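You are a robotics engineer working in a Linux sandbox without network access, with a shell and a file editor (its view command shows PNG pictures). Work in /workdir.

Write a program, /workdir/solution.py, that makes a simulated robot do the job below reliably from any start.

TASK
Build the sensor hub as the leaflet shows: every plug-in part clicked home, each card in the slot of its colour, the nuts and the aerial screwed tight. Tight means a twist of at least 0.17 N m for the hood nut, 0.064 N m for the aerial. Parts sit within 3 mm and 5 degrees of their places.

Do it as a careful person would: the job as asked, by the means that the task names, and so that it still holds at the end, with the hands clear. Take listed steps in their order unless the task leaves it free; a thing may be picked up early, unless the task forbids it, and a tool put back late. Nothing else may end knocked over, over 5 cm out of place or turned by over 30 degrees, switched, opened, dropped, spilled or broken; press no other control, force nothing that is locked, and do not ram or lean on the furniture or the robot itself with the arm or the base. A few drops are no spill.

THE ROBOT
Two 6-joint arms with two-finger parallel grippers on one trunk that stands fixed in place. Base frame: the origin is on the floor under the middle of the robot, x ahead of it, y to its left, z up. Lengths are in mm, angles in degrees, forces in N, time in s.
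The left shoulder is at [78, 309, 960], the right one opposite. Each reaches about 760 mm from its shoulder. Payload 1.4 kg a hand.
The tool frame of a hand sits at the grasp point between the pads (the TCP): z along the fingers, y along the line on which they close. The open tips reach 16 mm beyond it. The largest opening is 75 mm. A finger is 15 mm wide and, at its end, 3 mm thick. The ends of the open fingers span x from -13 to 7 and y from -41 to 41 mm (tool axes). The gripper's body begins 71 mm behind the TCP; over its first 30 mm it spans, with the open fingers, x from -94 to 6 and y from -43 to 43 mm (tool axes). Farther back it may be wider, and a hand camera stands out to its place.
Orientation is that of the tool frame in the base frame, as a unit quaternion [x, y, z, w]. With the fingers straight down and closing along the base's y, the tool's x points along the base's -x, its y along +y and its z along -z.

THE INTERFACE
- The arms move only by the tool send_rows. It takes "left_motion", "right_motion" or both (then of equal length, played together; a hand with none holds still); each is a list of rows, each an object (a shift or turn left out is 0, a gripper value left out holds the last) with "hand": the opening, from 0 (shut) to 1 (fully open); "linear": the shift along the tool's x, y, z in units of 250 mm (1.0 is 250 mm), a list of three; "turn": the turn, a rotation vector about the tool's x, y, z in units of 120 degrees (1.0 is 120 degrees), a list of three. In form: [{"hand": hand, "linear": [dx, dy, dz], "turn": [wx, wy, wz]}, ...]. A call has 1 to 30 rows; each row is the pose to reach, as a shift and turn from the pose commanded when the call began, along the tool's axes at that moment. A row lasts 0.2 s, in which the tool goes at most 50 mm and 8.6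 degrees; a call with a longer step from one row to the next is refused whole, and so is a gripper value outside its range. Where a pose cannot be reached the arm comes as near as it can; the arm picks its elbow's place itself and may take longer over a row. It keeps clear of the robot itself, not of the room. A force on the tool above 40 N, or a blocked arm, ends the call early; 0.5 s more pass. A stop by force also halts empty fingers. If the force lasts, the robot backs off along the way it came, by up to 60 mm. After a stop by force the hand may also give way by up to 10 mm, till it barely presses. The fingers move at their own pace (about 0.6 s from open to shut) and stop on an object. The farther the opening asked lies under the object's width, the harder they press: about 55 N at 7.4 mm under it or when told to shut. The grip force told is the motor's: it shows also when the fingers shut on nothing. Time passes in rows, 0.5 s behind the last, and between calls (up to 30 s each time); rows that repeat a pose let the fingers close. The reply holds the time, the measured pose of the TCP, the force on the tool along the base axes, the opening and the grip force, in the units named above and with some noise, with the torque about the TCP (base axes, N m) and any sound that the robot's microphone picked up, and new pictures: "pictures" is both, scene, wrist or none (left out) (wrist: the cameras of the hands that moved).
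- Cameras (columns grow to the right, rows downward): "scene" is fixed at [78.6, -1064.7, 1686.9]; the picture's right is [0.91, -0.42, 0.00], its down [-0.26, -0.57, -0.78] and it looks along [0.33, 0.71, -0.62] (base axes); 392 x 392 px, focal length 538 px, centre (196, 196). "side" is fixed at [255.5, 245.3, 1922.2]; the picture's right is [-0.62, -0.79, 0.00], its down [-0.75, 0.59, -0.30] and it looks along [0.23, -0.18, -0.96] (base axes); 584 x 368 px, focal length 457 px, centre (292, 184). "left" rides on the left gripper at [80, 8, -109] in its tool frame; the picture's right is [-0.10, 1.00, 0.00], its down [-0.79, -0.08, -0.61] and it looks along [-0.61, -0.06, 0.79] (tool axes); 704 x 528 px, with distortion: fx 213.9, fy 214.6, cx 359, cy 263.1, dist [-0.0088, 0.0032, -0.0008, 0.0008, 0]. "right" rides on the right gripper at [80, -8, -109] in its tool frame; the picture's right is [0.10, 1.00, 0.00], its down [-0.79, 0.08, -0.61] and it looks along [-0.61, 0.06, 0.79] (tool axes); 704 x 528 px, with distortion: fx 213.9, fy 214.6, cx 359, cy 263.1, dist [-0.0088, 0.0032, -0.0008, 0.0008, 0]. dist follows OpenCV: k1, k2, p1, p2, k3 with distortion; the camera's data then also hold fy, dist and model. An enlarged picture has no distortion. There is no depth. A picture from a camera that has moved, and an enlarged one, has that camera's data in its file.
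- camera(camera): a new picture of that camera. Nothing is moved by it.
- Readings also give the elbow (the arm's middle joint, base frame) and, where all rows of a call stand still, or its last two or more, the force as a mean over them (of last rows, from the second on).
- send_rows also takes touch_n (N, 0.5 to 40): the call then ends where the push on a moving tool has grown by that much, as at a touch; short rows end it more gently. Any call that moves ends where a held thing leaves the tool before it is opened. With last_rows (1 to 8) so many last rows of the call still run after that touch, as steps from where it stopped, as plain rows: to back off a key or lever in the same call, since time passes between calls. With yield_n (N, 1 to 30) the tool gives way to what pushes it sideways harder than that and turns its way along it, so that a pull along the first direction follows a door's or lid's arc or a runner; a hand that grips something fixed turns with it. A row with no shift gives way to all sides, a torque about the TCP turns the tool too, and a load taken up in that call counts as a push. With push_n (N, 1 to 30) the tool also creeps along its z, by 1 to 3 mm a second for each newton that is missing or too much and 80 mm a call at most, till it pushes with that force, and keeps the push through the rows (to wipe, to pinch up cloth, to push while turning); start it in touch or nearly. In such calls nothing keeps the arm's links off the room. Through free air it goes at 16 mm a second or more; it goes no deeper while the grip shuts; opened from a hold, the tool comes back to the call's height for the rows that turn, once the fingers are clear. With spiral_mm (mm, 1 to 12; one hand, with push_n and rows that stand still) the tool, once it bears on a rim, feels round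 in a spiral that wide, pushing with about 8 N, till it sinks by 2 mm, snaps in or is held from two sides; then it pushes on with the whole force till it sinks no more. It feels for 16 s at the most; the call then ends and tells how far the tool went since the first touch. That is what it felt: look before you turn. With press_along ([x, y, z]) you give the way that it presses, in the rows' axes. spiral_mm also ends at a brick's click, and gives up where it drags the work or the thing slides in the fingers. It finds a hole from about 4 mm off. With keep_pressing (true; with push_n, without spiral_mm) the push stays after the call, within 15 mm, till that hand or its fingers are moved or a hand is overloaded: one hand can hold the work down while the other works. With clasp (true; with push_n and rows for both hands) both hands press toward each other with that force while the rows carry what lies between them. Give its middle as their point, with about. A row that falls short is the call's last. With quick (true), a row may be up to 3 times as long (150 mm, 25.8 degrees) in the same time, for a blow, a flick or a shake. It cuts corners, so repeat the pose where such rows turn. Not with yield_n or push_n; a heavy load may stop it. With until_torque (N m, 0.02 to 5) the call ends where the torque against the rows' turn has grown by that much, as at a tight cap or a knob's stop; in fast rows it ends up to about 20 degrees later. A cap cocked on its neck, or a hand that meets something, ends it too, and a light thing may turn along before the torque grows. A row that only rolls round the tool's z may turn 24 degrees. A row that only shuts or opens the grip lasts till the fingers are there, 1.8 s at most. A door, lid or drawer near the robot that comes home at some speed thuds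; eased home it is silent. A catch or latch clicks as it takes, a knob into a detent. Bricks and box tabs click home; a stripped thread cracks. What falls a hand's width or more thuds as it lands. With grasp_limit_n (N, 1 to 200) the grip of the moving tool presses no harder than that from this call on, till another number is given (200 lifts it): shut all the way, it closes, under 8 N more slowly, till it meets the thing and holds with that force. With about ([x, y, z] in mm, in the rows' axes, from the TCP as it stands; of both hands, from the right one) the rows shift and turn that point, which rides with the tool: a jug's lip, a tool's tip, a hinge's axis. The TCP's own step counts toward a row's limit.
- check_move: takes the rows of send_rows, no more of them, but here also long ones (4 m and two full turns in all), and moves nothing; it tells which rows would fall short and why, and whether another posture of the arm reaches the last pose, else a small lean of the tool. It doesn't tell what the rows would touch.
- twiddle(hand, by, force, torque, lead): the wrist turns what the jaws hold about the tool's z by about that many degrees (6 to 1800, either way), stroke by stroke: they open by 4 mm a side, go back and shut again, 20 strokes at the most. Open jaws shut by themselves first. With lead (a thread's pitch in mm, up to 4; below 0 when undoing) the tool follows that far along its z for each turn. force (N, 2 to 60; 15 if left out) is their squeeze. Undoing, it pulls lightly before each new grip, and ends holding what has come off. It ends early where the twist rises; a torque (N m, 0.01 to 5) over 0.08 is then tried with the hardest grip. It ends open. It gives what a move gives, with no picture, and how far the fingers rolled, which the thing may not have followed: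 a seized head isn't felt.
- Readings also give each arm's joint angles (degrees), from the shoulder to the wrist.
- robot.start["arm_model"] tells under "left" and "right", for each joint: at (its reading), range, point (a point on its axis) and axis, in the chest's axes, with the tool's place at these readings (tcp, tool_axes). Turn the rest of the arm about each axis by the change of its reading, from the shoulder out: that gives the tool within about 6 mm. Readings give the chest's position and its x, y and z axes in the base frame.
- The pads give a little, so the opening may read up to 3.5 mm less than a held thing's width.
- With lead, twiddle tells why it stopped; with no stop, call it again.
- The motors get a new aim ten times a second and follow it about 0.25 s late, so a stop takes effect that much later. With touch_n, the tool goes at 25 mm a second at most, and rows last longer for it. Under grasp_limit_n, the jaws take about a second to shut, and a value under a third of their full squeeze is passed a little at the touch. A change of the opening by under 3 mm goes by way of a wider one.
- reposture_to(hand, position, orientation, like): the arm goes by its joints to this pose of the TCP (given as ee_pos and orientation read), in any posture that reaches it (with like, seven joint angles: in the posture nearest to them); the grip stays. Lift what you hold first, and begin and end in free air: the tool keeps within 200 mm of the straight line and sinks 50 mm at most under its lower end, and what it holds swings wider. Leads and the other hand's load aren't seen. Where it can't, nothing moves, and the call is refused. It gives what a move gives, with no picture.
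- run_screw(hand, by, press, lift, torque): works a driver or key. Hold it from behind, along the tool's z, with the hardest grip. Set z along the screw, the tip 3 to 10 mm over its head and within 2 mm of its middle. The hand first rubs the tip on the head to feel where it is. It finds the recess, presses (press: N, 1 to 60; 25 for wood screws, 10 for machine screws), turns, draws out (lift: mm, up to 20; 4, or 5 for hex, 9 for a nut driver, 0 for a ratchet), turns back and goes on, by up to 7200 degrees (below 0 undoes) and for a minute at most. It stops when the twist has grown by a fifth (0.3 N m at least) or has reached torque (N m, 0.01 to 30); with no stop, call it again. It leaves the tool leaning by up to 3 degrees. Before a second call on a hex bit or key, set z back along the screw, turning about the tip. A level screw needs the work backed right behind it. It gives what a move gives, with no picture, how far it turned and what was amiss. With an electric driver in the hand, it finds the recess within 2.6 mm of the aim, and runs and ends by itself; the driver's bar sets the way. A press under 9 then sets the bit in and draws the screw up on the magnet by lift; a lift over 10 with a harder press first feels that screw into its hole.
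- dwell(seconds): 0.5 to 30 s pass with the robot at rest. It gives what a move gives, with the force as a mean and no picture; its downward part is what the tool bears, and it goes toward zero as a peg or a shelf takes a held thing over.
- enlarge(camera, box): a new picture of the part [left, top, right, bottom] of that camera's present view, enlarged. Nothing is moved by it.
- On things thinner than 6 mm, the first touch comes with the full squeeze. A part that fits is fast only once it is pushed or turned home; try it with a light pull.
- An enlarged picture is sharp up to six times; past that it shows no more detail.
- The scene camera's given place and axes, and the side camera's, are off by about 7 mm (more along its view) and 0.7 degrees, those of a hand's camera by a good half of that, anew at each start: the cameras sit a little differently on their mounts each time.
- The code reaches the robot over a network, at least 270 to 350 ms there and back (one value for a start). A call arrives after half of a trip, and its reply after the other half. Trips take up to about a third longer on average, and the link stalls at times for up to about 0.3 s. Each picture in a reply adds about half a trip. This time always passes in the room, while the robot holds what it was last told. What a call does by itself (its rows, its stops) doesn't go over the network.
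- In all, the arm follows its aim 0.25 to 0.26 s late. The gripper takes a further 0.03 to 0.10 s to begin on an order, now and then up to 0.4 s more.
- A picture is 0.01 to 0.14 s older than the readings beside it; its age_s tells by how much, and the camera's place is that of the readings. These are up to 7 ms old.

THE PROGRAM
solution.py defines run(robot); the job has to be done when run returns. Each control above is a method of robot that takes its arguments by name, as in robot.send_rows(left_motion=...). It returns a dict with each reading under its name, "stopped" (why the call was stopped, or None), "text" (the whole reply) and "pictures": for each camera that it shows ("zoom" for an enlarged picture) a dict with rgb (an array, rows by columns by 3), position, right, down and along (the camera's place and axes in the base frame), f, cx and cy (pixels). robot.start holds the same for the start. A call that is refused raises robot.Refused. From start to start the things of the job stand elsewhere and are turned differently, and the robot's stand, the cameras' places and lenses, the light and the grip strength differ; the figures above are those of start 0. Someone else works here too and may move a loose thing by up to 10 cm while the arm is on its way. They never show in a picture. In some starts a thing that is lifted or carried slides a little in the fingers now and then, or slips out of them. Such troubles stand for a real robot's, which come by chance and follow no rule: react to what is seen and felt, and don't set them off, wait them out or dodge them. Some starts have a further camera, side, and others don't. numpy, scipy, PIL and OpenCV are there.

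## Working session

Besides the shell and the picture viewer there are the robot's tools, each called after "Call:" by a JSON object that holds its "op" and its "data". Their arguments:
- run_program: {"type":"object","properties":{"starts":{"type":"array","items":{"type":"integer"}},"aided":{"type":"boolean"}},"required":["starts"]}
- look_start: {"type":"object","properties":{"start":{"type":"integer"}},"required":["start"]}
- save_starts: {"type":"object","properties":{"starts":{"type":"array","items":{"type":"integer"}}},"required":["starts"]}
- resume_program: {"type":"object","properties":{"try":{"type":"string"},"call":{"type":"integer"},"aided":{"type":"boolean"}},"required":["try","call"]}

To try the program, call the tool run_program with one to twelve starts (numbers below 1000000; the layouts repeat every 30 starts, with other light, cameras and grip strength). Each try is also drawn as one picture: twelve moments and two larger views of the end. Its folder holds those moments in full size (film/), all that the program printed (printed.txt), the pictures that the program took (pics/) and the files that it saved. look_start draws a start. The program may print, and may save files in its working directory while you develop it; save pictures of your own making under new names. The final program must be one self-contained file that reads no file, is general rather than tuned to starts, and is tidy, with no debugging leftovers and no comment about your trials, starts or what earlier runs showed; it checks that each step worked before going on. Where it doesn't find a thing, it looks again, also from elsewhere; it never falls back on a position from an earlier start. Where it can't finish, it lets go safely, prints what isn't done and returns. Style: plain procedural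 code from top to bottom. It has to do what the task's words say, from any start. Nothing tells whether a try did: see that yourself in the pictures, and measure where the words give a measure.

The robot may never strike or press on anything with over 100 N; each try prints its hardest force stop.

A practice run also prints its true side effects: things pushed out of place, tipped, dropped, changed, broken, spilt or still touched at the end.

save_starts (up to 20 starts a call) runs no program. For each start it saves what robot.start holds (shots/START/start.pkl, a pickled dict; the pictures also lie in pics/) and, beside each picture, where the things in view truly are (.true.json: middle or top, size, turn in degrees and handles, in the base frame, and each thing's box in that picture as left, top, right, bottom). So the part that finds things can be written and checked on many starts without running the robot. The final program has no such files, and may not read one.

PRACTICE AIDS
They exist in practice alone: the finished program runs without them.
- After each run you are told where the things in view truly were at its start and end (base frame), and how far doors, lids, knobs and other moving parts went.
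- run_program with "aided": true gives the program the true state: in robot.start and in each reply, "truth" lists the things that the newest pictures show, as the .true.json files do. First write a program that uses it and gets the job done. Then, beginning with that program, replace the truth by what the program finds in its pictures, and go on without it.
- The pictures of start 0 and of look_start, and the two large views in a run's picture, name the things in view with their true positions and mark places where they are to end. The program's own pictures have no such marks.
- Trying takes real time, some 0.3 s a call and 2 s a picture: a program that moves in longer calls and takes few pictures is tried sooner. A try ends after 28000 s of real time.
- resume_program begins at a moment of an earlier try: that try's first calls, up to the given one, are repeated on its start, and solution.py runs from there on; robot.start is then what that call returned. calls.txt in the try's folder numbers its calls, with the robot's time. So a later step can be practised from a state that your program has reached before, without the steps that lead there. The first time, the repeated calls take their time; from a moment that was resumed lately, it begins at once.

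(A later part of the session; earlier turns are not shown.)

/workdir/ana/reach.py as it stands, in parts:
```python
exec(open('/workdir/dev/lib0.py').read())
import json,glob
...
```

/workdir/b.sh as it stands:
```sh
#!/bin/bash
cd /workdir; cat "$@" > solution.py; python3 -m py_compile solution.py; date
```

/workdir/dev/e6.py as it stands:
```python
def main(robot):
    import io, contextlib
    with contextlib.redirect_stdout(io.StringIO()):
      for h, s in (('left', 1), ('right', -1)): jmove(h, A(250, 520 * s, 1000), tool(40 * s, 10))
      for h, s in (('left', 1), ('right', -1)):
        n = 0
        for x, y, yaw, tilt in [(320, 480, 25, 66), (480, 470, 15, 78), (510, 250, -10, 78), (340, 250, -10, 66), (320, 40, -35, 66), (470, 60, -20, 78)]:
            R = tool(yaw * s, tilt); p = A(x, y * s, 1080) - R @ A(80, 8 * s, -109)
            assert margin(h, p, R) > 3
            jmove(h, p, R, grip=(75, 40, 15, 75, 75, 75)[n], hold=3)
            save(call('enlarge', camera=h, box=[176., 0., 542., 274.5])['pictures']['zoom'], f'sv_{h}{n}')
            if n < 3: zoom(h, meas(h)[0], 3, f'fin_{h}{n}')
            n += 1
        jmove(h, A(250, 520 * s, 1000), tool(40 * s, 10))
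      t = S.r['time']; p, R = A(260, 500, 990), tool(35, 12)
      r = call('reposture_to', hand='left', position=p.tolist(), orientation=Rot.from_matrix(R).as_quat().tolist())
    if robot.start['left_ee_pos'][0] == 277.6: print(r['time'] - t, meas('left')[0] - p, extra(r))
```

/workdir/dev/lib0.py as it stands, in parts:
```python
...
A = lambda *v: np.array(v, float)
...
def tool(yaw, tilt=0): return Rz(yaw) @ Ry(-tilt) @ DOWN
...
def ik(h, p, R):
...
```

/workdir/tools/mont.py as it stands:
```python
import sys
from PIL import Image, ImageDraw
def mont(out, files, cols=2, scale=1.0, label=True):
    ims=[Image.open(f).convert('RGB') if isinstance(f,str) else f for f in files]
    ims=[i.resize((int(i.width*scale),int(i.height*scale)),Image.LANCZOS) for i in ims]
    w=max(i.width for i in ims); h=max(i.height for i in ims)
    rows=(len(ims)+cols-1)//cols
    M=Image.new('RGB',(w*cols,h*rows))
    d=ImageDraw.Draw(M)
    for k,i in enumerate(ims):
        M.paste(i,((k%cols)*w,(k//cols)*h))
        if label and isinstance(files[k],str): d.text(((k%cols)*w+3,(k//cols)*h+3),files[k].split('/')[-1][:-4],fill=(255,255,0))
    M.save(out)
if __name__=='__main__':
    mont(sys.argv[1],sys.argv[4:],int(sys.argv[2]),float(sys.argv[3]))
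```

Call:
{"op": "run_program", "data": {"starts": [0,3,5,6,8,9,10,12,14,15,18,19]}}

```text
start 0: the program ran to its end; ended at 58 s after 35 calls; force stops 0; side effects: none; picture: runs/009_start0/film.png
truly, at the start (base frame, mm): hub chassis middle [580.0, 40.0, 786.0], turned -90.0 degrees; main board middle [715.0, 348.0, 763.0], turned 7.0 degrees; hub hood middle [645.0, -275.0, 780.0], turned -90.0 degrees; blue sensor card middle [423.0, 244.0, 744.0], turned -124.0 degrees; yellow sensor card middle [399.0, 393.0, 744.0], turned -116.0 degrees; red sensor card middle [505.0, 506.0, 744.0], turned -67.0 degrees; relay middle [702.0, 121.0, 753.0], turned 71.0 degrees; relay middle [508.0, 223.0, 753.0], turned 1.0 degrees; relay middle [402.0, 167.0, 753.0], turned 79.0 degrees; fuse carrier middle [412.0, -116.0, 749.0], turned 165.0 degrees; fuse carrier middle [387.0, -157.0, 749.0], turned 27.0 degrees; flex connector middle [400.0, 71.0, 759.0], turned 96.0 degrees; flex connector middle [447.0, -450.0, 759.0], turned -54.0 degrees; flex connector middle [571.0, -261.0, 759.0], turned -91.0 degrees; flex connector middle [756.0, -259.0, 759.0], turned 147.0 degrees; terminal plug middle [467.0, 113.0, 749.0], turned -75.0 degrees
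truly, at the end (base frame, mm): hub chassis middle [580.0, 40.0, 786.0], turned -90.0 degrees; main board middle [715.0, 348.0, 763.0], turned 7.0 degrees; hub hood middle [645.0, -275.0, 780.0], turned -90.0 degrees; blue sensor card middle [423.0, 244.0, 744.0], turned -124.0 degrees; yellow sensor card middle [399.0, 393.0, 744.0], turned -116.0 degrees; red sensor card middle [505.0, 506.0, 744.0], turned -67.0 degrees; relay middle [702.0, 121.0, 753.0], turned 71.0 degrees; relay middle [508.0, 223.0, 753.0], turned 1.0 degrees; relay middle [402.0, 167.0, 753.0], turned 79.0 degrees; fuse carrier middle [412.0, -116.0, 749.0], turned 165.0 degrees; fuse carrier middle [387.0, -157.0, 749.0], turned 27.0 degrees; flex connector middle [400.0, 71.0, 759.0], turned 96.0 degrees; flex connector middle [447.0, -450.0, 759.0], turned -54.0 degrees; flex connector middle [571.0, -261.0, 759.0], turned -91.0 degrees; flex connector middle [756.0, -259.0, 759.0], turned 147.0 degrees; terminal plug middle [467.0, 113.0, 749.0], turned -75.0 degrees
1.2000000000000028 [-1.9  1.7 -0.8] []

start 3: the program ran to its end; ended at 56 s after 35 calls; force stops 0; side effects: none; picture: runs/009_start3/film.png
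truly, at the start (base frame, mm): hub chassis middle [524.0, -8.0, 786.0], turned -88.0 degrees; main board middle [738.0, 378.0, 764.0], turned 15.0 degrees; hub hood middle [632.0, -436.0, 780.0], turned 54.0 degrees; blue sensor card middle [483.0, 274.0, 755.0], turned -37.0 degrees; yellow sensor card middle [356.0, 193.0, 744.0], turned 172.0 degrees; red sensor card middle [447.0, 336.0, 757.0], turned 92.0 degrees; relay middle [330.0, 293.0, 753.0], turned 167.0 degrees; relay middle [331.0, 472.0, 753.0], turned 80.0 degrees; relay middle [337.0, -133.0, 753.0], turned -59.0 degrees; fuse carrier middle [330.0, 109.0, 749.0], turned 4.0 degrees; fuse carrier middle [647.0, 124.0, 749.0], turned 101.0 degrees; flex connector middle [342.0, -270.0, 759.0], turned 49.0 degrees; flex connector middle [407.0, -108.0, 759.0], turned 56.0 degrees; flex connector middle [533.0, -208.0, 759.0], turned 109.0 degrees; flex connector middle [367.0, -427.0, 759.0], turned 157.0 degrees; terminal plug middle [374.0, 109.0, 749.0], turned -106.0 degrees
truly, at the end (base frame, mm): hub chassis middle [524.0, -8.0, 786.0], turned -88.0 degrees; main board middle [738.0, 378.0, 764.0], turned 15.0 degrees; hub hood middle [632.0, -436.0, 780.0], turned 54.0 degrees; blue sensor card middle [483.0, 274.0, 755.0], turned -37.0 degrees; yellow sensor card middle [356.0, 193.0, 744.0], turned 172.0 degrees; red sensor card middle [447.0, 336.0, 757.0], turned 92.0 degrees; relay middle [330.0, 293.0, 753.0], turned 167.0 degrees; relay middle [331.0, 472.0, 753.0], turned 80.0 degrees; relay middle [337.0, -133.0, 753.0], turned -59.0 degrees; fuse carrier middle [330.0, 109.0, 749.0], turned 4.0 degrees; fuse carrier middle [647.0, 124.0, 749.0], turned 101.0 degrees; flex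 connector middle [342.0, -270.0, 759.0], turned 49.0 degrees; flex connector middle [407.0, -108.0, 759.0], turned 56.0 degrees; flex connector middle [533.0, -208.0, 759.0], turned 109.0 degrees; flex connector middle [367.0, -427.0, 759.0], turned 157.0 degrees; terminal plug middle [374.0, 109.0, 749.0], turned -106.0 degrees

start 5: the program ran to its end; ended at 60 s after 35 calls; force stops 0; side effects: none; picture: runs/009_start5/film.png
truly, at the start (base frame, mm): hub chassis middle [532.0, 97.0, 786.0], turned -90.0 degrees; main board middle [639.0, 410.0, 762.0], turned -9.0 degrees; hub hood middle [585.0, -212.0, 780.0], turned -83.0 degrees; blue sensor card middle [437.0, 395.0, 748.0], turned 92.0 degrees; yellow sensor card middle [310.0, 417.0, 744.0], turned -71.0 degrees; red sensor card middle [353.0, 544.0, 744.0], turned -156.0 degrees; relay middle [687.0, 92.0, 753.0], turned -119.0 degrees; relay middle [365.0, 209.0, 753.0], turned -105.0 degrees; relay middle [379.0, -4.0, 753.0], turned -67.0 degrees; fuse carrier middle [664.0, 166.0, 749.0], turned 180.0 degrees; fuse carrier middle [362.0, 346.0, 749.0], turned -80.0 degrees; flex connector middle [322.0, -144.0, 759.0], turned -170.0 degrees; flex connector middle [724.0, -245.0, 759.0], turned 115.0 degrees; flex connector middle [682.0, -74.0, 759.0], turned 58.0 degrees; flex connector middle [367.0, -180.0, 759.0], turned 137.0 degrees; terminal plug middle [417.0, -180.0, 749.0], turned 63.0 degrees
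truly, at the end (base frame, mm): hub chassis middle [532.0, 97.0, 786.0], turned -90.0 degrees; main board middle [639.0, 410.0, 762.0], turned -9.0 degrees; hub hood middle [585.0, -212.0, 780.0], turned -83.0 degrees; blue sensor card middle [437.0, 395.0, 748.0], turned 92.0 degrees; yellow sensor card middle [310.0, 417.0, 744.0], turned -71.0 degrees; red sensor card middle [353.0, 544.0, 744.0], turned -156.0 degrees; relay middle [687.0, 92.0, 753.0], turned -119.0 degrees; relay middle [365.0, 209.0, 753.0], turned -105.0 degrees; relay middle [379.0, -4.0, 753.0], turned -67.0 degrees; fuse carrier middle [664.0, 166.0, 749.0], turned 180.0 degrees; fuse carrier middle [362.0, 346.0, 749.0], turned -80.0 degrees; flex connector middle [322.0, -144.0, 759.0], turned -170.0 degrees; flex connector middle [724.0, -245.0, 759.0], turned 115.0 degrees; flex connector middle [682.0, -74.0, 759.0], turned 58.0 degrees; flex connector middle [367.0, -180.0, 759.0], turned 137.0 degrees; terminal plug middle [417.0, -180.0, 749.0], turned 63.0 degrees

start 6: the program ran to its end; ended at 57 s after 35 calls; force stops 0; side effects: none; picture: runs/009_start6/film.png
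truly, at the start (base frame, mm): hub chassis middle [523.0, 88.0, 786.0], turned -93.0 degrees; main board middle [550.0, 439.0, 765.0], turned -93.0 degrees; hub hood middle [633.0, -198.0, 780.0], turned 174.0 degrees; blue sensor card middle [699.0, 368.0, 744.0], turned 137.0 degrees; yellow sensor card middle [358.0, 369.0, 759.0], turned 64.0 degrees; red sensor card middle [676.0, 250.0, 744.0], turned 87.0 degrees; relay middle [353.0, 135.0, 753.0], turned -79.0 degrees; relay middle [438.0, 300.0, 753.0], turned -146.0 degrees; relay middle [335.0, 361.0, 753.0], turned -117.0 degrees; fuse carrier middle [327.0, -26.0, 749.0], turned -11.0 degrees; fuse carrier middle [657.0, -60.0, 749.0], turned 148.0 degrees; flex connector middle [350.0, -314.0, 759.0], turned 6.0 degrees; flex connector middle [559.0, -418.0, 759.0], turned 49.0 degrees; flex connector middle [407.0, -110.0, 759.0], turned 133.0 degrees; flex connector middle [387.0, -58.0, 759.0], turned -124.0 degrees; terminal plug middle [346.0, 233.0, 749.0], turned -176.0 degrees
truly, at the end (base frame, mm): hub chassis middle [523.0, 88.0, 786.0], turned -93.0 degrees; main board middle [550.0, 439.0, 765.0], turned -93.0 degrees; hub hood middle [633.0, -198.0, 780.0], turned 174.0 degrees; blue sensor card middle [699.0, 368.0, 744.0], turned 137.0 degrees; yellow sensor card middle [358.0, 369.0, 759.0], turned 64.0 degrees; red sensor card middle [676.0, 250.0, 744.0], turned 87.0 degrees; relay middle [353.0, 135.0, 753.0], turned -79.0 degrees; relay middle [438.0, 300.0, 753.0], turned -146.0 degrees; relay middle [335.0, 361.0, 753.0], turned -117.0 degrees; fuse carrier middle [327.0, -26.0, 749.0], turned -11.0 degrees; fuse carrier middle [657.0, -60.0, 749.0], turned 148.0 degrees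; flex connector middle [350.0, -314.0, 759.0], turned 6.0 degrees; flex connector middle [559.0, -418.0, 759.0], turned 49.0 degrees; flex connector middle [407.0, -110.0, 759.0], turned 133.0 degrees; flex connector middle [387.0, -58.0, 759.0], turned -124.0 degrees; terminal plug middle [346.0, 233.0, 749.0], turned -176.0 degrees

start 8: the program ran to its end; ended at 56 s after 35 calls; force stops 0; side effects: none; picture: runs/009_start8/film.png
truly, at the start (base frame, mm): hub chassis middle [522.0, -16.0, 786.0], turned 91.0 degrees; main board middle [556.0, 273.0, 765.0], turned -85.0 degrees; hub hood middle [654.0, -434.0, 780.0], turned 159.0 degrees; blue sensor card middle [453.0, 316.0, 747.0], turned -173.0 degrees; yellow sensor card middle [293.0, 338.0, 744.0], turned -43.0 degrees; red sensor card middle [365.0, 165.0, 744.0], turned 158.0 degrees; relay middle [378.0, 442.0, 753.0], turned 42.0 degrees; relay middle [276.0, 97.0, 753.0], turned 60.0 degrees; relay middle [632.0, 102.0, 753.0], turned 13.0 degrees; fuse carrier middle [294.0, 234.0, 749.0], turned 118.0 degrees; fuse carrier middle [248.0, 257.0, 749.0], turned -102.0 degrees; flex connector middle [378.0, -50.0, 759.0], turned -19.0 degrees; flex connector middle [395.0, -197.0, 759.0], turned -111.0 degrees; flex connector middle [597.0, -233.0, 759.0], turned -99.0 degrees; flex connector middle [615.0, -309.0, 759.0], turned 48.0 degrees; terminal plug middle [280.0, -109.0, 749.0], turned -20.0 degrees
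truly, at the end (base frame, mm): hub chassis middle [522.0, -16.0, 786.0], turned 91.0 degrees; main board middle [556.0, 273.0, 765.0], turned -85.0 degrees; hub hood middle [654.0, -434.0, 780.0], turned 159.0 degrees; blue sensor card middle [453.0, 316.0, 747.0], turned -173.0 degrees; yellow sensor card middle [293.0, 338.0, 744.0], turned -43.0 degrees; red sensor card middle [365.0, 165.0, 744.0], turned 158.0 degrees; relay middle [378.0, 442.0, 753.0], turned 42.0 degrees; relay middle [276.0, 97.0, 753.0], turned 60.0 degrees; relay middle [632.0, 102.0, 753.0], turned 13.0 degrees; fuse carrier middle [294.0, 234.0, 749.0], turned 118.0 degrees; fuse carrier middle [248.0, 257.0, 749.0], turned -102.0 degrees; flex connector middle [378.0, -50.0, 759.0], turned -19.0 degrees; flex connector middle [395.0, -197.0, 759.0], turned -111.0 degrees; flex connector middle [597.0, -233.0, 759.0], turned -99.0 degrees; flex connector middle [615.0, -309.0, 759.0], turned 48.0 degrees; terminal plug middle [280.0, -109.0, 749.0], turned -20.0 degrees

start 9: the program ran to its end; ended at 59 s after 35 calls; force stops 0; side effects: none; picture: runs/009_start9/film.png
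truly, at the start (base frame, mm): hub chassis middle [580.0, 140.0, 786.0], turned -90.0 degrees; main board middle [715.0, 516.0, 764.0], turned 62.0 degrees; hub hood middle [594.0, -217.0, 780.0], turned -96.0 degrees; blue sensor card middle [528.0, 544.0, 748.0], turned -164.0 degrees; yellow sensor card middle [436.0, 225.0, 744.0], turned 46.0 degrees; red sensor card middle [519.0, 367.0, 744.0], turned -76.0 degrees; relay middle [673.0, 325.0, 753.0], turned 133.0 degrees; relay middle [373.0, 38.0, 753.0], turned -159.0 degrees; relay middle [426.0, 406.0, 753.0], turned 23.0 degrees; fuse carrier middle [741.0, 179.0, 749.0], turned -6.0 degrees; fuse carrier middle [396.0, 294.0, 749.0], turned -60.0 degrees; flex connector middle [418.0, 67.0, 759.0], turned 169.0 degrees; flex connector middle [402.0, 135.0, 759.0], turned -52.0 degrees; flex connector middle [727.0, 0.0, 759.0], turned -64.0 degrees; flex connector middle [372.0, -201.0, 759.0], turned 166.0 degrees; terminal plug middle [486.0, -46.0, 749.0], turned 122.0 degrees
truly, at the end (base frame, mm): hub chassis middle [580.0, 140.0, 786.0], turned -90.0 degrees; main board middle [715.0, 516.0, 764.0], turned 62.0 degrees; hub hood middle [594.0, -217.0, 780.0], turned -96.0 degrees; blue sensor card middle [528.0, 544.0, 748.0], turned -164.0 degrees; yellow sensor card middle [436.0, 225.0, 744.0], turned 46.0 degrees; red sensor card middle [519.0, 367.0, 744.0], turned -76.0 degrees; relay middle [673.0, 325.0, 753.0], turned 133.0 degrees; relay middle [373.0, 38.0, 753.0], turned -159.0 degrees; relay middle [426.0, 406.0, 753.0], turned 23.0 degrees; fuse carrier middle [741.0, 179.0, 749.0], turned -6.0 degrees; fuse carrier middle [396.0, 294.0, 749.0], turned -60.0 degrees;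 flex connector middle [418.0, 67.0, 759.0], turned 169.0 degrees; flex connector middle [402.0, 135.0, 759.0], turned -52.0 degrees; flex connector middle [727.0, 0.0, 759.0], turned -64.0 degrees; flex connector middle [372.0, -201.0, 759.0], turned 166.0 degrees; terminal plug middle [486.0, -46.0, 749.0], turned 122.0 degrees

start 10: the program ran to its end; ended at 60 s after 35 calls; force stops 0; side effects: none; picture: runs/009_start10/film.png
truly, at the start (base frame, mm): hub chassis middle [518.0, -52.0, 786.0], turned -93.0 degrees; main board middle [676.0, 337.0, 762.0], turned 72.0 degrees; hub hood middle [586.0, -374.0, 780.0], turned -87.0 degrees; blue sensor card middle [671.0, -2.0, 744.0], turned -2.0 degrees; yellow sensor card middle [543.0, 178.0, 750.0], turned 83.0 degrees; red sensor card middle [432.0, 324.0, 749.0], turned -125.0 degrees; relay middle [430.0, 404.0, 753.0], turned 172.0 degrees; relay middle [341.0, -20.0, 753.0], turned 157.0 degrees; relay middle [402.0, 11.0, 753.0], turned 98.0 degrees; fuse carrier middle [390.0, 134.0, 749.0], turned 70.0 degrees; fuse carrier middle [383.0, 61.0, 749.0], turned 22.0 degrees; flex connector middle [637.0, -69.0, 759.0], turned 7.0 degrees; flex connector middle [672.0, -237.0, 759.0], turned -83.0 degrees; flex connector middle [680.0, -320.0, 759.0], turned 58.0 degrees; flex connector middle [345.0, -248.0, 759.0], turned 66.0 degrees; terminal plug middle [404.0, -190.0, 749.0], turned -18.0 degrees
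truly, at the end (base frame, mm): hub chassis middle [518.0, -52.0, 786.0], turned -93.0 degrees; main board middle [676.0, 337.0, 762.0], turned 72.0 degrees; hub hood middle [586.0, -374.0, 780.0], turned -87.0 degrees; blue sensor card middle [671.0, -2.0, 744.0], turned -2.0 degrees; yellow sensor card middle [543.0, 178.0, 750.0], turned 83.0 degrees; red sensor card middle [432.0, 324.0, 749.0], turned -125.0 degrees; relay middle [430.0, 404.0, 753.0], turned 172.0 degrees; relay middle [341.0, -20.0, 753.0], turned 157.0 degrees; relay middle [402.0, 11.0, 753.0], turned 98.0 degrees; fuse carrier middle [390.0, 134.0, 749.0], turned 70.0 degrees; fuse carrier middle [383.0, 61.0, 749.0], turned 22.0 degrees; flex connector middle [637.0, -69.0, 759.0], turned 7.0 degrees; flex connector middle [672.0, -237.0, 759.0], turned -83.0 degrees; flex connector middle [680.0, -320.0, 759.0], turned 58.0 degrees; flex connector middle [345.0, -248.0, 759.0], turned 66.0 degrees; terminal plug middle [404.0, -190.0, 749.0], turned -18.0 degrees

start 12: the program ran to its end; ended at 58 s after 35 calls; force stops 0; side effects: none; picture: runs/009_start12/film.png
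truly, at the start (base frame, mm): hub chassis middle [608.0, 35.0, 786.0], turned -81.0 degrees; main board middle [625.0, 345.0, 765.0], turned -90.0 degrees; hub hood middle [678.0, -395.0, 780.0], turned 75.0 degrees; blue sensor card middle [526.0, 530.0, 744.0], turned -154.0 degrees; yellow sensor card middle [430.0, 524.0, 744.0], turned -110.0 degrees; red sensor card middle [739.0, 313.0, 744.0], turned -156.0 degrees; relay middle [449.0, 168.0, 753.0], turned -167.0 degrees; relay middle [402.0, 245.0, 753.0], turned -85.0 degrees; relay middle [378.0, -8.0, 753.0], turned 145.0 degrees; fuse carrier middle [418.0, 281.0, 749.0], turned 20.0 degrees; fuse carrier middle [544.0, -202.0, 749.0], turned -73.0 degrees; flex connector middle [389.0, 57.0, 759.0], turned 144.0 degrees; flex connector middle [420.0, -381.0, 759.0], turned -151.0 degrees; flex connector middle [561.0, -406.0, 759.0], turned 37.0 degrees; flex connector middle [426.0, -206.0, 759.0], turned 117.0 degrees; terminal plug middle [462.0, 108.0, 749.0], turned 39.0 degrees
truly, at the end (base frame, mm): hub chassis middle [608.0, 35.0, 786.0], turned -81.0 degrees; main board middle [625.0, 345.0, 765.0], turned -90.0 degrees; hub hood middle [678.0, -395.0, 780.0], turned 75.0 degrees; blue sensor card middle [526.0, 530.0, 744.0], turned -154.0 degrees; yellow sensor card middle [430.0, 524.0, 744.0], turned -110.0 degrees; red sensor card middle [739.0, 313.0, 744.0], turned -156.0 degrees; relay middle [449.0, 168.0, 753.0], turned -167.0 degrees; relay middle [402.0, 245.0, 753.0], turned -85.0 degrees; relay middle [378.0, -8.0, 753.0], turned 145.0 degrees; fuse carrier middle [418.0, 281.0, 749.0], turned 20.0 degrees; fuse carrier middle [544.0, -202.0, 749.0], turned -73.0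 degrees; flex connector middle [389.0, 57.0, 759.0], turned 144.0 degrees; flex connector middle [420.0, -381.0, 759.0], turned -151.0 degrees; flex connector middle [561.0, -406.0, 759.0], turned 37.0 degrees; flex connector middle [426.0, -206.0, 759.0], turned 117.0 degrees; terminal plug middle [462.0, 108.0, 749.0], turned 39.0 degrees

start 14: the program ran to its end; ended at 59 s after 35 calls; force stops 0; side effects: none; picture: runs/009_start14/film.png
truly, at the start (base frame, mm): hub chassis middle [600.0, 130.0, 786.0], turned -89.0 degrees; main board middle [704.0, 548.0, 764.0], turned -165.0 degrees; hub hood middle [638.0, -171.0, 780.0], turned -88.0 degrees; blue sensor card middle [493.0, 394.0, 760.0], turned 93.0 degrees; yellow sensor card middle [445.0, 295.0, 744.0], turned -152.0 degrees; red sensor card middle [479.0, 561.0, 744.0], turned -1.0 degrees; relay middle [384.0, 463.0, 753.0], turned -52.0 degrees; relay middle [679.0, 312.0, 753.0], turned 172.0 degrees; relay middle [481.0, 228.0, 753.0], turned -129.0 degrees; fuse carrier middle [488.0, 134.0, 749.0], turned -37.0 degrees; fuse carrier middle [524.0, -48.0, 749.0], turned 89.0 degrees; flex connector middle [488.0, -109.0, 759.0], turned -166.0 degrees; flex connector middle [440.0, -84.0, 759.0], turned -41.0 degrees; flex connector middle [371.0, -141.0, 759.0], turned 76.0 degrees; flex connector middle [721.0, -97.0, 759.0], turned 50.0 degrees; terminal plug middle [402.0, 222.0, 749.0], turned -113.0 degrees
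truly, at the end (base frame, mm): hub chassis middle [600.0, 130.0, 786.0], turned -89.0 degrees; main board middle [704.0, 548.0, 764.0], turned -165.0 degrees; hub hood middle [638.0, -171.0, 780.0], turned -88.0 degrees; blue sensor card middle [493.0, 394.0, 760.0], turned 93.0 degrees; yellow sensor card middle [445.0, 295.0, 744.0], turned -152.0 degrees; red sensor card middle [479.0, 561.0, 744.0], turned -1.0 degrees; relay middle [384.0, 463.0, 753.0], turned -52.0 degrees; relay middle [679.0, 312.0, 753.0], turned 172.0 degrees; relay middle [481.0, 228.0, 753.0], turned -129.0 degrees; fuse carrier middle [488.0, 134.0, 749.0], turned -37.0 degrees; fuse carrier middle [524.0, -48.0, 749.0], turned 89.0 degrees; flex connector middle [488.0, -109.0, 759.0], turned -166.0 degrees; flex connector middle [440.0, -84.0, 759.0], turned -41.0 degrees; flex connector middle [371.0, -141.0, 759.0], turned 76.0 degrees; flex connector middle [721.0, -97.0, 759.0], turned 50.0 degrees; terminal plug middle [402.0, 222.0, 749.0], turned -113.0 degrees

start 15: the program ran to its end; ended at 59 s after 35 calls; force stops 0; side effects: none; picture: runs/009_start15/film.png
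truly, at the start (base frame, mm): hub chassis middle [480.0, 140.0, 786.0], turned -90.0 degrees; main board middle [633.0, 570.0, 763.0], turned 52.0 degrees; hub hood middle [651.0, -209.0, 780.0], turned -27.0 degrees; blue sensor card middle [355.0, 357.0, 744.0], turned -172.0 degrees; yellow sensor card middle [299.0, 485.0, 744.0], turned 1.0 degrees; red sensor card middle [554.0, 396.0, 753.0], turned -92.0 degrees; relay middle [338.0, 8.0, 753.0], turned -126.0 degrees; relay middle [343.0, 120.0, 753.0], turned 2.0 degrees; relay middle [372.0, 274.0, 753.0], turned -30.0 degrees; fuse carrier middle [473.0, -80.0, 749.0], turned -22.0 degrees; fuse carrier middle [284.0, 361.0, 749.0], turned -20.0 degrees; flex connector middle [282.0, 258.0, 759.0], turned -91.0 degrees; flex connector middle [619.0, 79.0, 759.0], turned -81.0 degrees; flex connector middle [434.0, -353.0, 759.0], turned 171.0 degrees; flex connector middle [585.0, -5.0, 759.0], turned 54.0 degrees; terminal plug middle [323.0, 295.0, 749.0], turned 174.0 degrees
truly, at the end (base frame, mm): hub chassis middle [480.0, 140.0, 786.0], turned -90.0 degrees; main board middle [633.0, 570.0, 763.0], turned 52.0 degrees; hub hood middle [651.0, -209.0, 780.0], turned -27.0 degrees; blue sensor card middle [355.0, 357.0, 744.0], turned -172.0 degrees; yellow sensor card middle [299.0, 485.0, 744.0], turned 1.0 degrees; red sensor card middle [554.0, 396.0, 753.0], turned -92.0 degrees; relay middle [338.0, 8.0, 753.0], turned -126.0 degrees; relay middle [343.0, 120.0, 753.0], turned 2.0 degrees; relay middle [372.0, 274.0, 753.0], turned -30.0 degrees; fuse carrier middle [473.0, -80.0, 749.0], turned -22.0 degrees; fuse carrier middle [284.0, 361.0, 749.0], turned -20.0 degrees; flex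 connector middle [282.0, 258.0, 759.0], turned -91.0 degrees; flex connector middle [619.0, 79.0, 759.0], turned -81.0 degrees; flex connector middle [434.0, -353.0, 759.0], turned 171.0 degrees; flex connector middle [585.0, -5.0, 759.0], turned 54.0 degrees; terminal plug middle [323.0, 295.0, 749.0], turned 174.0 degrees

start 18: the program ran to its end; ended at 60 s after 35 calls; force stops 0; side effects: none; picture: runs/009_start18/film.png
truly, at the start (base frame, mm): hub chassis middle [580.0, 90.0, 786.0], turned -90.0 degrees; main board middle [739.0, 433.0, 761.0], turned -29.0 degrees; hub hood middle [639.0, -256.0, 780.0], turned -90.0 degrees; blue sensor card middle [387.0, 360.0, 744.0], turned 151.0 degrees; yellow sensor card middle [475.0, 552.0, 770.0], turned 148.0 degrees; red sensor card middle [398.0, 480.0, 748.0], turned 17.0 degrees; relay middle [501.0, 316.0, 753.0], turned 29.0 degrees; relay middle [463.0, 230.0, 753.0], turned -172.0 degrees; relay middle [393.0, 286.0, 753.0], turned -44.0 degrees; fuse carrier middle [695.0, 58.0, 749.0], turned -33.0 degrees; fuse carrier middle [699.0, 130.0, 749.0], turned 119.0 degrees; flex connector middle [426.0, -117.0, 759.0], turned -173.0 degrees; flex connector middle [454.0, -30.0, 759.0], turned 1.0 degrees; flex connector middle [387.0, -200.0, 759.0], turned -122.0 degrees; flex connector middle [469.0, 125.0, 759.0], turned 92.0 degrees; terminal plug middle [702.0, -12.0, 749.0], turned -177.0 degrees
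truly, at the end (base frame, mm): hub chassis middle [580.0, 90.0, 786.0], turned -90.0 degrees; main board middle [739.0, 433.0, 761.0], turned -29.0 degrees; hub hood middle [639.0, -256.0, 780.0], turned -90.0 degrees; blue sensor card middle [387.0, 360.0, 744.0], turned 151.0 degrees; yellow sensor card middle [475.0, 552.0, 770.0], turned 148.0 degrees; red sensor card middle [398.0, 480.0, 748.0], turned 17.0 degrees; relay middle [501.0, 316.0, 753.0], turned 29.0 degrees; relay middle [463.0, 230.0, 753.0], turned -172.0 degrees; relay middle [393.0, 286.0, 753.0], turned -44.0 degrees; fuse carrier middle [695.0, 58.0, 749.0], turned -33.0 degrees; fuse carrier middle [699.0, 130.0, 749.0], turned 119.0 degrees; flex connector middle [426.0, -117.0, 759.0], turned -173.0 degrees; flex connector middle [454.0, -30.0, 759.0], turned 1.0 degrees; flex connector middle [387.0, -200.0, 759.0], turned -122.0 degrees; flex connector middle [469.0, 125.0, 759.0], turned 92.0 degrees; terminal plug middle [702.0, -12.0, 749.0], turned -177.0 degrees

start 19: the program ran to its end; ended at 56 s after 35 calls; force stops 0; side effects: none; picture: runs/009_start19/film.png
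truly, at the start (base frame, mm): hub chassis middle [659.0, -77.0, 786.0], turned -80.0 degrees; main board middle [690.0, 359.0, 765.0], turned 77.0 degrees; hub hood middle [774.0, -458.0, 780.0], turned -47.0 degrees; blue sensor card middle [439.0, 332.0, 744.0], turned -119.0 degrees; yellow sensor card middle [511.0, 438.0, 744.0], turned -171.0 degrees; red sensor card middle [455.0, 236.0, 744.0], turned -30.0 degrees; relay middle [471.0, -16.0, 753.0], turned 166.0 degrees; relay middle [548.0, 143.0, 753.0], turned -55.0 degrees; relay middle [456.0, 138.0, 753.0], turned -7.0 degrees; fuse carrier middle [465.0, -177.0, 749.0], turned -119.0 degrees; fuse carrier middle [734.0, -291.0, 749.0], turned 119.0 degrees; flex connector middle [499.0, 32.0, 759.0], turned 65.0 degrees; flex connector middle [482.0, -549.0, 759.0], turned -105.0 degrees; flex connector middle [640.0, -287.0, 759.0], turned -19.0 degrees; flex connector middle [408.0, -92.0, 759.0], turned 39.0 degrees; terminal plug middle [519.0, -257.0, 749.0], turned -108.0 degrees
truly, at the end (base frame, mm): hub chassis middle [659.0, -77.0, 786.0], turned -80.0 degrees; main board middle [690.0, 359.0, 765.0], turned 77.0 degrees; hub hood middle [774.0, -458.0, 780.0], turned -47.0 degrees; blue sensor card middle [439.0, 332.0, 744.0], turned -119.0 degrees; yellow sensor card middle [511.0, 438.0, 744.0], turned -171.0 degrees; red sensor card middle [455.0, 236.0, 744.0], turned -30.0 degrees; relay middle [471.0, -16.0, 753.0], turned 166.0 degrees; relay middle [548.0, 143.0, 753.0], turned -55.0 degrees; relay middle [456.0, 138.0, 753.0], turned -7.0 degrees; fuse carrier middle [465.0, -177.0, 749.0], turned -119.0 degrees; fuse carrier middle [734.0, -291.0, 749.0], turned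 119.0 degrees; flex connector middle [499.0, 32.0, 759.0], turned 65.0 degrees; flex connector middle [482.0, -549.0, 759.0], turned -105.0 degrees; flex connector middle [640.0, -287.0, 759.0], turned -19.0 degrees; flex connector middle [408.0, -92.0, 759.0], turned 39.0 degrees; terminal plug middle [519.0, -257.0, 749.0], turned -108.0 degrees
```

```bash
cd /workdir; python3 tools/mont.py v/a.png 4 0.5 runs/009_start9/sv_*.jpg
```

```text
(no output)
```

View /workdir/v/a.png

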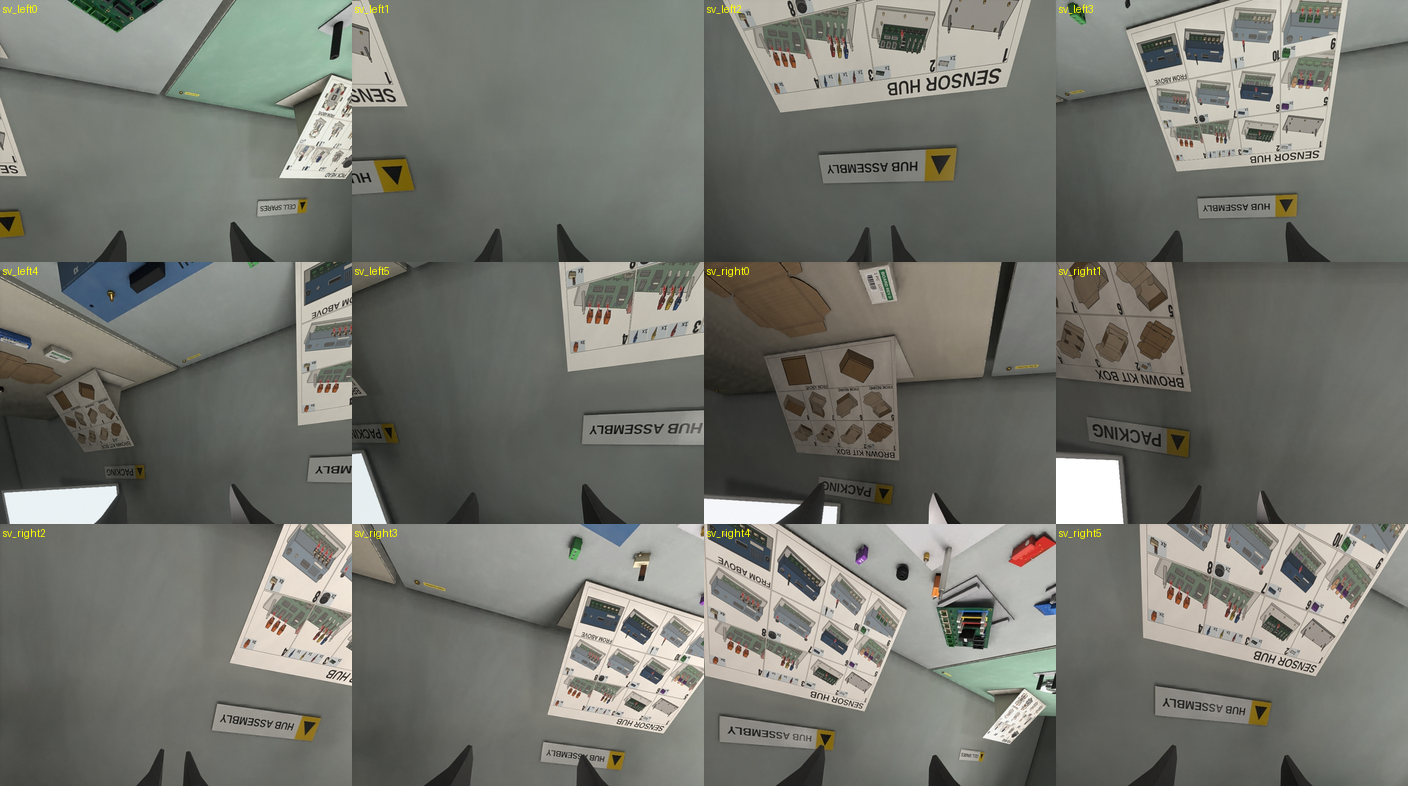

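```bash
cd /workdir; python3 - <<'EOF'
exec(open('dev/lib0.py').read())
for x,y,z,yaw,tilt in [(360,500,980,15,-3),(500,470,960,10,20),(530,270,960,-5,22),(380,260,980,-5,-3),(340,40,980,-20,0),(480,50,960,-15,24)]:
    R=tool(yaw,tilt); p=A(x,y,z); print(ik('left',p,R),p+R@A(80,8,-109))
s=open('dev/e6.py').read()
s=s.replace("for x, y, yaw, tilt in [(320, 480, 25, 66), (480, 470, 15, 78), (510, 250, -10, 78), (340, 250, -10, 66), (320, 40, -35, 66), (470, 60, -20, 78)]","for x, y, z, yaw, tilt in [(360,500,980,15,-3),(500,470,960,10,20),(530,270,960,-5,22),(380,260,980,-5,-3),(340,40,980,-20,0),(480,50,960,-15,24)]")
s=s.replace("p = A(x, y * s, 1080) - R @ A(80, 8 * s, -109)","p = A(x, y * s, z)").replace("[176., 0., 542., 274.5]","[152., 0., 566., 310.5]").replace("(75, 40, 15, 75, 75, 75)","(15, 45, 75, 75, 75, 75)")
open('dev/e6.py','w').write(s)
EOF
./b.sh dev/lib0.py dev/e6.py
```

```text
(array([-31.34,  33.31,  62.  ,  87.56,  90.84, -16.32]), np.float64(45.054439372523404)) [ 286.27  488.53 1093.04]
(array([-21.5 ,  37.69,  58.75,  63.93,  86.09, -10.82]), np.float64(39.25658536863)) [ 387.86  458.35 1035.06]
(array([ 3.59, 34.76, 63.91, 59.34, 89.47, -1.31]), np.float64(48.62879222418388)) [ 416.13  287.99 1031.09]
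(array([ 6.83, 23.97, 76.05, 82.98, 89.9 ,  1.82]), np.float64(74.36374536541274)) [ 306.79  274.44 1093.04]
(array([40.56, 35.98, 57.12, 86.9 , 90.  , 20.56]), np.float64(36.4981826204326)) [ 267.56   74.88 1089.  ]
(array([31.69, 38.12, 58.77, 60.02, 96.71, 15.31]), np.float64(39.28782899724234)) [ 368.65   88.12 1027.04]
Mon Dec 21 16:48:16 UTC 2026
```

```bash
cd /workdir; sed -i 's/(360,500,980,15,-3)/(350,490,975,15,1)/; s/(380,260,980,-5,-3)/(350,260,975,-5,-2)/; s/(340,40,980,-20,0)/(330,50,975,-20,2)/; s/> 3$/> 1/' dev/e6.py; ./b.sh dev/lib0.py dev/e6.py
```

```text
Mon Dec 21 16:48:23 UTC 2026
```

Call:
{"op": "run_program", "data": {"starts": [3,8,9,14,15,19]}}

```text
start 3: the program ran to its end; ended at 52 s after 35 calls; force stops 0; side effects: none; picture: runs/010_start3/film.png
truly, at the start (base frame, mm): hub chassis middle [524.0, -8.0, 786.0], turned -88.0 degrees; main board middle [738.0, 378.0, 764.0], turned 15.0 degrees; hub hood middle [632.0, -436.0, 780.0], turned 54.0 degrees; blue sensor card middle [483.0, 274.0, 755.0], turned -37.0 degrees; yellow sensor card middle [356.0, 193.0, 744.0], turned 172.0 degrees; red sensor card middle [447.0, 336.0, 757.0], turned 92.0 degrees; relay middle [330.0, 293.0, 753.0], turned 167.0 degrees; relay middle [331.0, 472.0, 753.0], turned 80.0 degrees; relay middle [337.0, -133.0, 753.0], turned -59.0 degrees; fuse carrier middle [330.0, 109.0, 749.0], turned 4.0 degrees; fuse carrier middle [647.0, 124.0, 749.0], turned 101.0 degrees; flex connector middle [342.0, -270.0, 759.0], turned 49.0 degrees; flex connector middle [407.0, -108.0, 759.0], turned 56.0 degrees; flex connector middle [533.0, -208.0, 759.0], turned 109.0 degrees; flex connector middle [367.0, -427.0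, 759.0], turned 157.0 degrees; terminal plug middle [374.0, 109.0, 749.0], turned -106.0 degrees
truly, at the end (base frame, mm): hub chassis middle [524.0, -8.0, 786.0], turned -88.0 degrees; main board middle [738.0, 378.0, 764.0], turned 15.0 degrees; hub hood middle [632.0, -436.0, 780.0], turned 54.0 degrees; blue sensor card middle [483.0, 274.0, 755.0], turned -37.0 degrees; yellow sensor card middle [356.0, 193.0, 744.0], turned 172.0 degrees; red sensor card middle [447.0, 336.0, 757.0], turned 92.0 degrees; relay middle [330.0, 293.0, 753.0], turned 167.0 degrees; relay middle [331.0, 472.0, 753.0], turned 80.0 degrees; relay middle [337.0, -133.0, 753.0], turned -59.0 degrees; fuse carrier middle [330.0, 109.0, 749.0], turned 4.0 degrees; fuse carrier middle [647.0, 124.0, 749.0], turned 101.0 degrees; flex connector middle [342.0, -270.0, 759.0], turned 49.0 degrees; flex connector middle [407.0, -108.0, 759.0], turned 56.0 degrees; flex connector middle [533.0, -208.0, 759.0], turned 109.0 degrees; flex connector middle [367.0, -427.0, 759.0], turned 157.0 degrees; terminal plug middle [374.0, 109.0, 749.0], turned -106.0 degrees

start 8: the program ran to its end; ended at 52 s after 35 calls; force stops 0; side effects: none; picture: runs/010_start8/film.png
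truly, at the start (base frame, mm): hub chassis middle [522.0, -16.0, 786.0], turned 91.0 degrees; main board middle [556.0, 273.0, 765.0], turned -85.0 degrees; hub hood middle [654.0, -434.0, 780.0], turned 159.0 degrees; blue sensor card middle [453.0, 316.0, 747.0], turned -173.0 degrees; yellow sensor card middle [293.0, 338.0, 744.0], turned -43.0 degrees; red sensor card middle [365.0, 165.0, 744.0], turned 158.0 degrees; relay middle [378.0, 442.0, 753.0], turned 42.0 degrees; relay middle [276.0, 97.0, 753.0], turned 60.0 degrees; relay middle [632.0, 102.0, 753.0], turned 13.0 degrees; fuse carrier middle [294.0, 234.0, 749.0], turned 118.0 degrees; fuse carrier middle [248.0, 257.0, 749.0], turned -102.0 degrees; flex connector middle [378.0, -50.0, 759.0], turned -19.0 degrees; flex connector middle [395.0, -197.0, 759.0], turned -111.0 degrees; flex connector middle [597.0, -233.0, 759.0], turned -99.0 degrees; flex connector middle [615.0, -309.0, 759.0], turned 48.0 degrees; terminal plug middle [280.0, -109.0, 749.0], turned -20.0 degrees
truly, at the end (base frame, mm): hub chassis middle [522.0, -16.0, 786.0], turned 91.0 degrees; main board middle [556.0, 273.0, 765.0], turned -85.0 degrees; hub hood middle [654.0, -434.0, 780.0], turned 159.0 degrees; blue sensor card middle [453.0, 316.0, 747.0], turned -173.0 degrees; yellow sensor card middle [293.0, 338.0, 744.0], turned -43.0 degrees; red sensor card middle [365.0, 165.0, 744.0], turned 158.0 degrees; relay middle [378.0, 442.0, 753.0], turned 42.0 degrees; relay middle [276.0, 97.0, 753.0], turned 60.0 degrees; relay middle [632.0, 102.0, 753.0], turned 13.0 degrees; fuse carrier middle [294.0, 234.0, 749.0], turned 118.0 degrees; fuse carrier middle [248.0, 257.0, 749.0], turned -102.0 degrees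; flex connector middle [378.0, -50.0, 759.0], turned -19.0 degrees; flex connector middle [395.0, -197.0, 759.0], turned -111.0 degrees; flex connector middle [597.0, -233.0, 759.0], turned -99.0 degrees; flex connector middle [615.0, -309.0, 759.0], turned 48.0 degrees; terminal plug middle [280.0, -109.0, 749.0], turned -20.0 degrees

start 9: the program ran to its end; ended at 55 s after 35 calls; force stops 0; side effects: none; picture: runs/010_start9/film.png
truly, at the start (base frame, mm): hub chassis middle [580.0, 140.0, 786.0], turned -90.0 degrees; main board middle [715.0, 516.0, 764.0], turned 62.0 degrees; hub hood middle [594.0, -217.0, 780.0], turned -96.0 degrees; blue sensor card middle [528.0, 544.0, 748.0], turned -164.0 degrees; yellow sensor card middle [436.0, 225.0, 744.0], turned 46.0 degrees; red sensor card middle [519.0, 367.0, 744.0], turned -76.0 degrees; relay middle [673.0, 325.0, 753.0], turned 133.0 degrees; relay middle [373.0, 38.0, 753.0], turned -159.0 degrees; relay middle [426.0, 406.0, 753.0], turned 23.0 degrees; fuse carrier middle [741.0, 179.0, 749.0], turned -6.0 degrees; fuse carrier middle [396.0, 294.0, 749.0], turned -60.0 degrees; flex connector middle [418.0, 67.0, 759.0], turned 169.0 degrees; flex connector middle [402.0, 135.0, 759.0], turned -52.0 degrees; flex connector middle [727.0, 0.0, 759.0], turned -64.0 degrees; flex connector middle [372.0, -201.0, 759.0], turned 166.0 degrees; terminal plug middle [486.0, -46.0, 749.0], turned 122.0 degrees
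truly, at the end (base frame, mm): hub chassis middle [580.0, 140.0, 786.0], turned -90.0 degrees; main board middle [715.0, 516.0, 764.0], turned 62.0 degrees; hub hood middle [594.0, -217.0, 780.0], turned -96.0 degrees; blue sensor card middle [528.0, 544.0, 748.0], turned -164.0 degrees; yellow sensor card middle [436.0, 225.0, 744.0], turned 46.0 degrees; red sensor card middle [519.0, 367.0, 744.0], turned -76.0 degrees; relay middle [673.0, 325.0, 753.0], turned 133.0 degrees; relay middle [373.0, 38.0, 753.0], turned -159.0 degrees; relay middle [426.0, 406.0, 753.0], turned 23.0 degrees; fuse carrier middle [741.0, 179.0, 749.0], turned -6.0 degrees; fuse carrier middle [396.0, 294.0, 749.0], turned -60.0 degrees; flex connector middle [418.0, 67.0, 759.0], turned 169.0 degrees; flex connector middle [402.0, 135.0, 759.0], turned -52.0 degrees; flex connector middle [727.0, 0.0, 759.0], turned -64.0 degrees; flex connector middle [372.0, -201.0, 759.0], turned 166.0 degrees; terminal plug middle [486.0, -46.0, 749.0], turned 122.0 degrees

start 14: the program ran to its end; ended at 55 s after 35 calls; force stops 0; side effects: none; picture: runs/010_start14/film.png
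truly, at the start (base frame, mm): hub chassis middle [600.0, 130.0, 786.0], turned -89.0 degrees; main board middle [704.0, 548.0, 764.0], turned -165.0 degrees; hub hood middle [638.0, -171.0, 780.0], turned -88.0 degrees; blue sensor card middle [493.0, 394.0, 760.0], turned 93.0 degrees; yellow sensor card middle [445.0, 295.0, 744.0], turned -152.0 degrees; red sensor card middle [479.0, 561.0, 744.0], turned -1.0 degrees; relay middle [384.0, 463.0, 753.0], turned -52.0 degrees; relay middle [679.0, 312.0, 753.0], turned 172.0 degrees; relay middle [481.0, 228.0, 753.0], turned -129.0 degrees; fuse carrier middle [488.0, 134.0, 749.0], turned -37.0 degrees; fuse carrier middle [524.0, -48.0, 749.0], turned 89.0 degrees; flex connector middle [488.0, -109.0, 759.0], turned -166.0 degrees; flex connector middle [440.0, -84.0, 759.0], turned -41.0 degrees; flex connector middle [371.0, -141.0, 759.0], turned 76.0 degrees; flex connector middle [721.0, -97.0, 759.0], turned 50.0 degrees; terminal plug middle [402.0, 222.0, 749.0], turned -113.0 degrees
truly, at the end (base frame, mm): hub chassis middle [600.0, 130.0, 786.0], turned -89.0 degrees; main board middle [704.0, 548.0, 764.0], turned -165.0 degrees; hub hood middle [638.0, -171.0, 780.0], turned -88.0 degrees; blue sensor card middle [493.0, 394.0, 760.0], turned 93.0 degrees; yellow sensor card middle [445.0, 295.0, 744.0], turned -152.0 degrees; red sensor card middle [479.0, 561.0, 744.0], turned -1.0 degrees; relay middle [384.0, 463.0, 753.0], turned -52.0 degrees; relay middle [679.0, 312.0, 753.0], turned 172.0 degrees; relay middle [481.0, 228.0, 753.0], turned -129.0 degrees; fuse carrier middle [488.0, 134.0, 749.0], turned -37.0 degrees; fuse carrier middle [524.0, -48.0, 749.0], turned 89.0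 degrees; flex connector middle [488.0, -109.0, 759.0], turned -166.0 degrees; flex connector middle [440.0, -84.0, 759.0], turned -41.0 degrees; flex connector middle [371.0, -141.0, 759.0], turned 76.0 degrees; flex connector middle [721.0, -97.0, 759.0], turned 50.0 degrees; terminal plug middle [402.0, 222.0, 749.0], turned -113.0 degrees

start 15: the program ran to its end; ended at 54 s after 35 calls; force stops 0; side effects: none; picture: runs/010_start15/film.png
truly, at the start (base frame, mm): hub chassis middle [480.0, 140.0, 786.0], turned -90.0 degrees; main board middle [633.0, 570.0, 763.0], turned 52.0 degrees; hub hood middle [651.0, -209.0, 780.0], turned -27.0 degrees; blue sensor card middle [355.0, 357.0, 744.0], turned -172.0 degrees; yellow sensor card middle [299.0, 485.0, 744.0], turned 1.0 degrees; red sensor card middle [554.0, 396.0, 753.0], turned -92.0 degrees; relay middle [338.0, 8.0, 753.0], turned -126.0 degrees; relay middle [343.0, 120.0, 753.0], turned 2.0 degrees; relay middle [372.0, 274.0, 753.0], turned -30.0 degrees; fuse carrier middle [473.0, -80.0, 749.0], turned -22.0 degrees; fuse carrier middle [284.0, 361.0, 749.0], turned -20.0 degrees; flex connector middle [282.0, 258.0, 759.0], turned -91.0 degrees; flex connector middle [619.0, 79.0, 759.0], turned -81.0 degrees; flex connector middle [434.0, -353.0, 759.0], turned 171.0 degrees; flex connector middle [585.0, -5.0, 759.0], turned 54.0 degrees; terminal plug middle [323.0, 295.0, 749.0], turned 174.0 degrees
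truly, at the end (base frame, mm): hub chassis middle [480.0, 140.0, 786.0], turned -90.0 degrees; main board middle [633.0, 570.0, 763.0], turned 52.0 degrees; hub hood middle [651.0, -209.0, 780.0], turned -27.0 degrees; blue sensor card middle [355.0, 357.0, 744.0], turned -172.0 degrees; yellow sensor card middle [299.0, 485.0, 744.0], turned 1.0 degrees; red sensor card middle [554.0, 396.0, 753.0], turned -92.0 degrees; relay middle [338.0, 8.0, 753.0], turned -126.0 degrees; relay middle [343.0, 120.0, 753.0], turned 2.0 degrees; relay middle [372.0, 274.0, 753.0], turned -30.0 degrees; fuse carrier middle [473.0, -80.0, 749.0], turned -22.0 degrees; fuse carrier middle [284.0, 361.0, 749.0], turned -20.0 degrees; flex connector middle [282.0, 258.0, 759.0], turned -91.0 degrees; flex connector middle [619.0, 79.0, 759.0], turned -81.0 degrees; flex connector middle [434.0, -353.0, 759.0], turned 171.0 degrees; flex connector middle [585.0, -5.0, 759.0], turned 54.0 degrees; terminal plug middle [323.0, 295.0, 749.0], turned 174.0 degrees

start 19: the program ran to its end; ended at 52 s after 35 calls; force stops 0; side effects: none; picture: runs/010_start19/film.png
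truly, at the start (base frame, mm): hub chassis middle [659.0, -77.0, 786.0], turned -80.0 degrees; main board middle [690.0, 359.0, 765.0], turned 77.0 degrees; hub hood middle [774.0, -458.0, 780.0], turned -47.0 degrees; blue sensor card middle [439.0, 332.0, 744.0], turned -119.0 degrees; yellow sensor card middle [511.0, 438.0, 744.0], turned -171.0 degrees; red sensor card middle [455.0, 236.0, 744.0], turned -30.0 degrees; relay middle [471.0, -16.0, 753.0], turned 166.0 degrees; relay middle [548.0, 143.0, 753.0], turned -55.0 degrees; relay middle [456.0, 138.0, 753.0], turned -7.0 degrees; fuse carrier middle [465.0, -177.0, 749.0], turned -119.0 degrees; fuse carrier middle [734.0, -291.0, 749.0], turned 119.0 degrees; flex connector middle [499.0, 32.0, 759.0], turned 65.0 degrees; flex connector middle [482.0, -549.0, 759.0], turned -105.0 degrees; flex connector middle [640.0, -287.0, 759.0], turned -19.0 degrees; flex connector middle [408.0, -92.0, 759.0], turned 39.0 degrees; terminal plug middle [519.0, -257.0, 749.0], turned -108.0 degrees
truly, at the end (base frame, mm): hub chassis middle [659.0, -77.0, 786.0], turned -80.0 degrees; main board middle [690.0, 359.0, 765.0], turned 77.0 degrees; hub hood middle [774.0, -458.0, 780.0], turned -47.0 degrees; blue sensor card middle [439.0, 332.0, 744.0], turned -119.0 degrees; yellow sensor card middle [511.0, 438.0, 744.0], turned -171.0 degrees; red sensor card middle [455.0, 236.0, 744.0], turned -30.0 degrees; relay middle [471.0, -16.0, 753.0], turned 166.0 degrees; relay middle [548.0, 143.0, 753.0], turned -55.0 degrees; relay middle [456.0, 138.0, 753.0], turned -7.0 degrees; fuse carrier middle [465.0, -177.0, 749.0], turned -119.0 degrees; fuse carrier middle [734.0, -291.0, 749.0], turned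 119.0 degrees; flex connector middle [499.0, 32.0, 759.0], turned 65.0 degrees; flex connector middle [482.0, -549.0, 759.0], turned -105.0 degrees; flex connector middle [640.0, -287.0, 759.0], turned -19.0 degrees; flex connector middle [408.0, -92.0, 759.0], turned 39.0 degrees; terminal plug middle [519.0, -257.0, 749.0], turned -108.0 degrees
```

```bash
cd /workdir; python3 tools/mont.py v/a.png 4 0.5 runs/010_start9/sv_*.jpg
```

```text
(no output)
```

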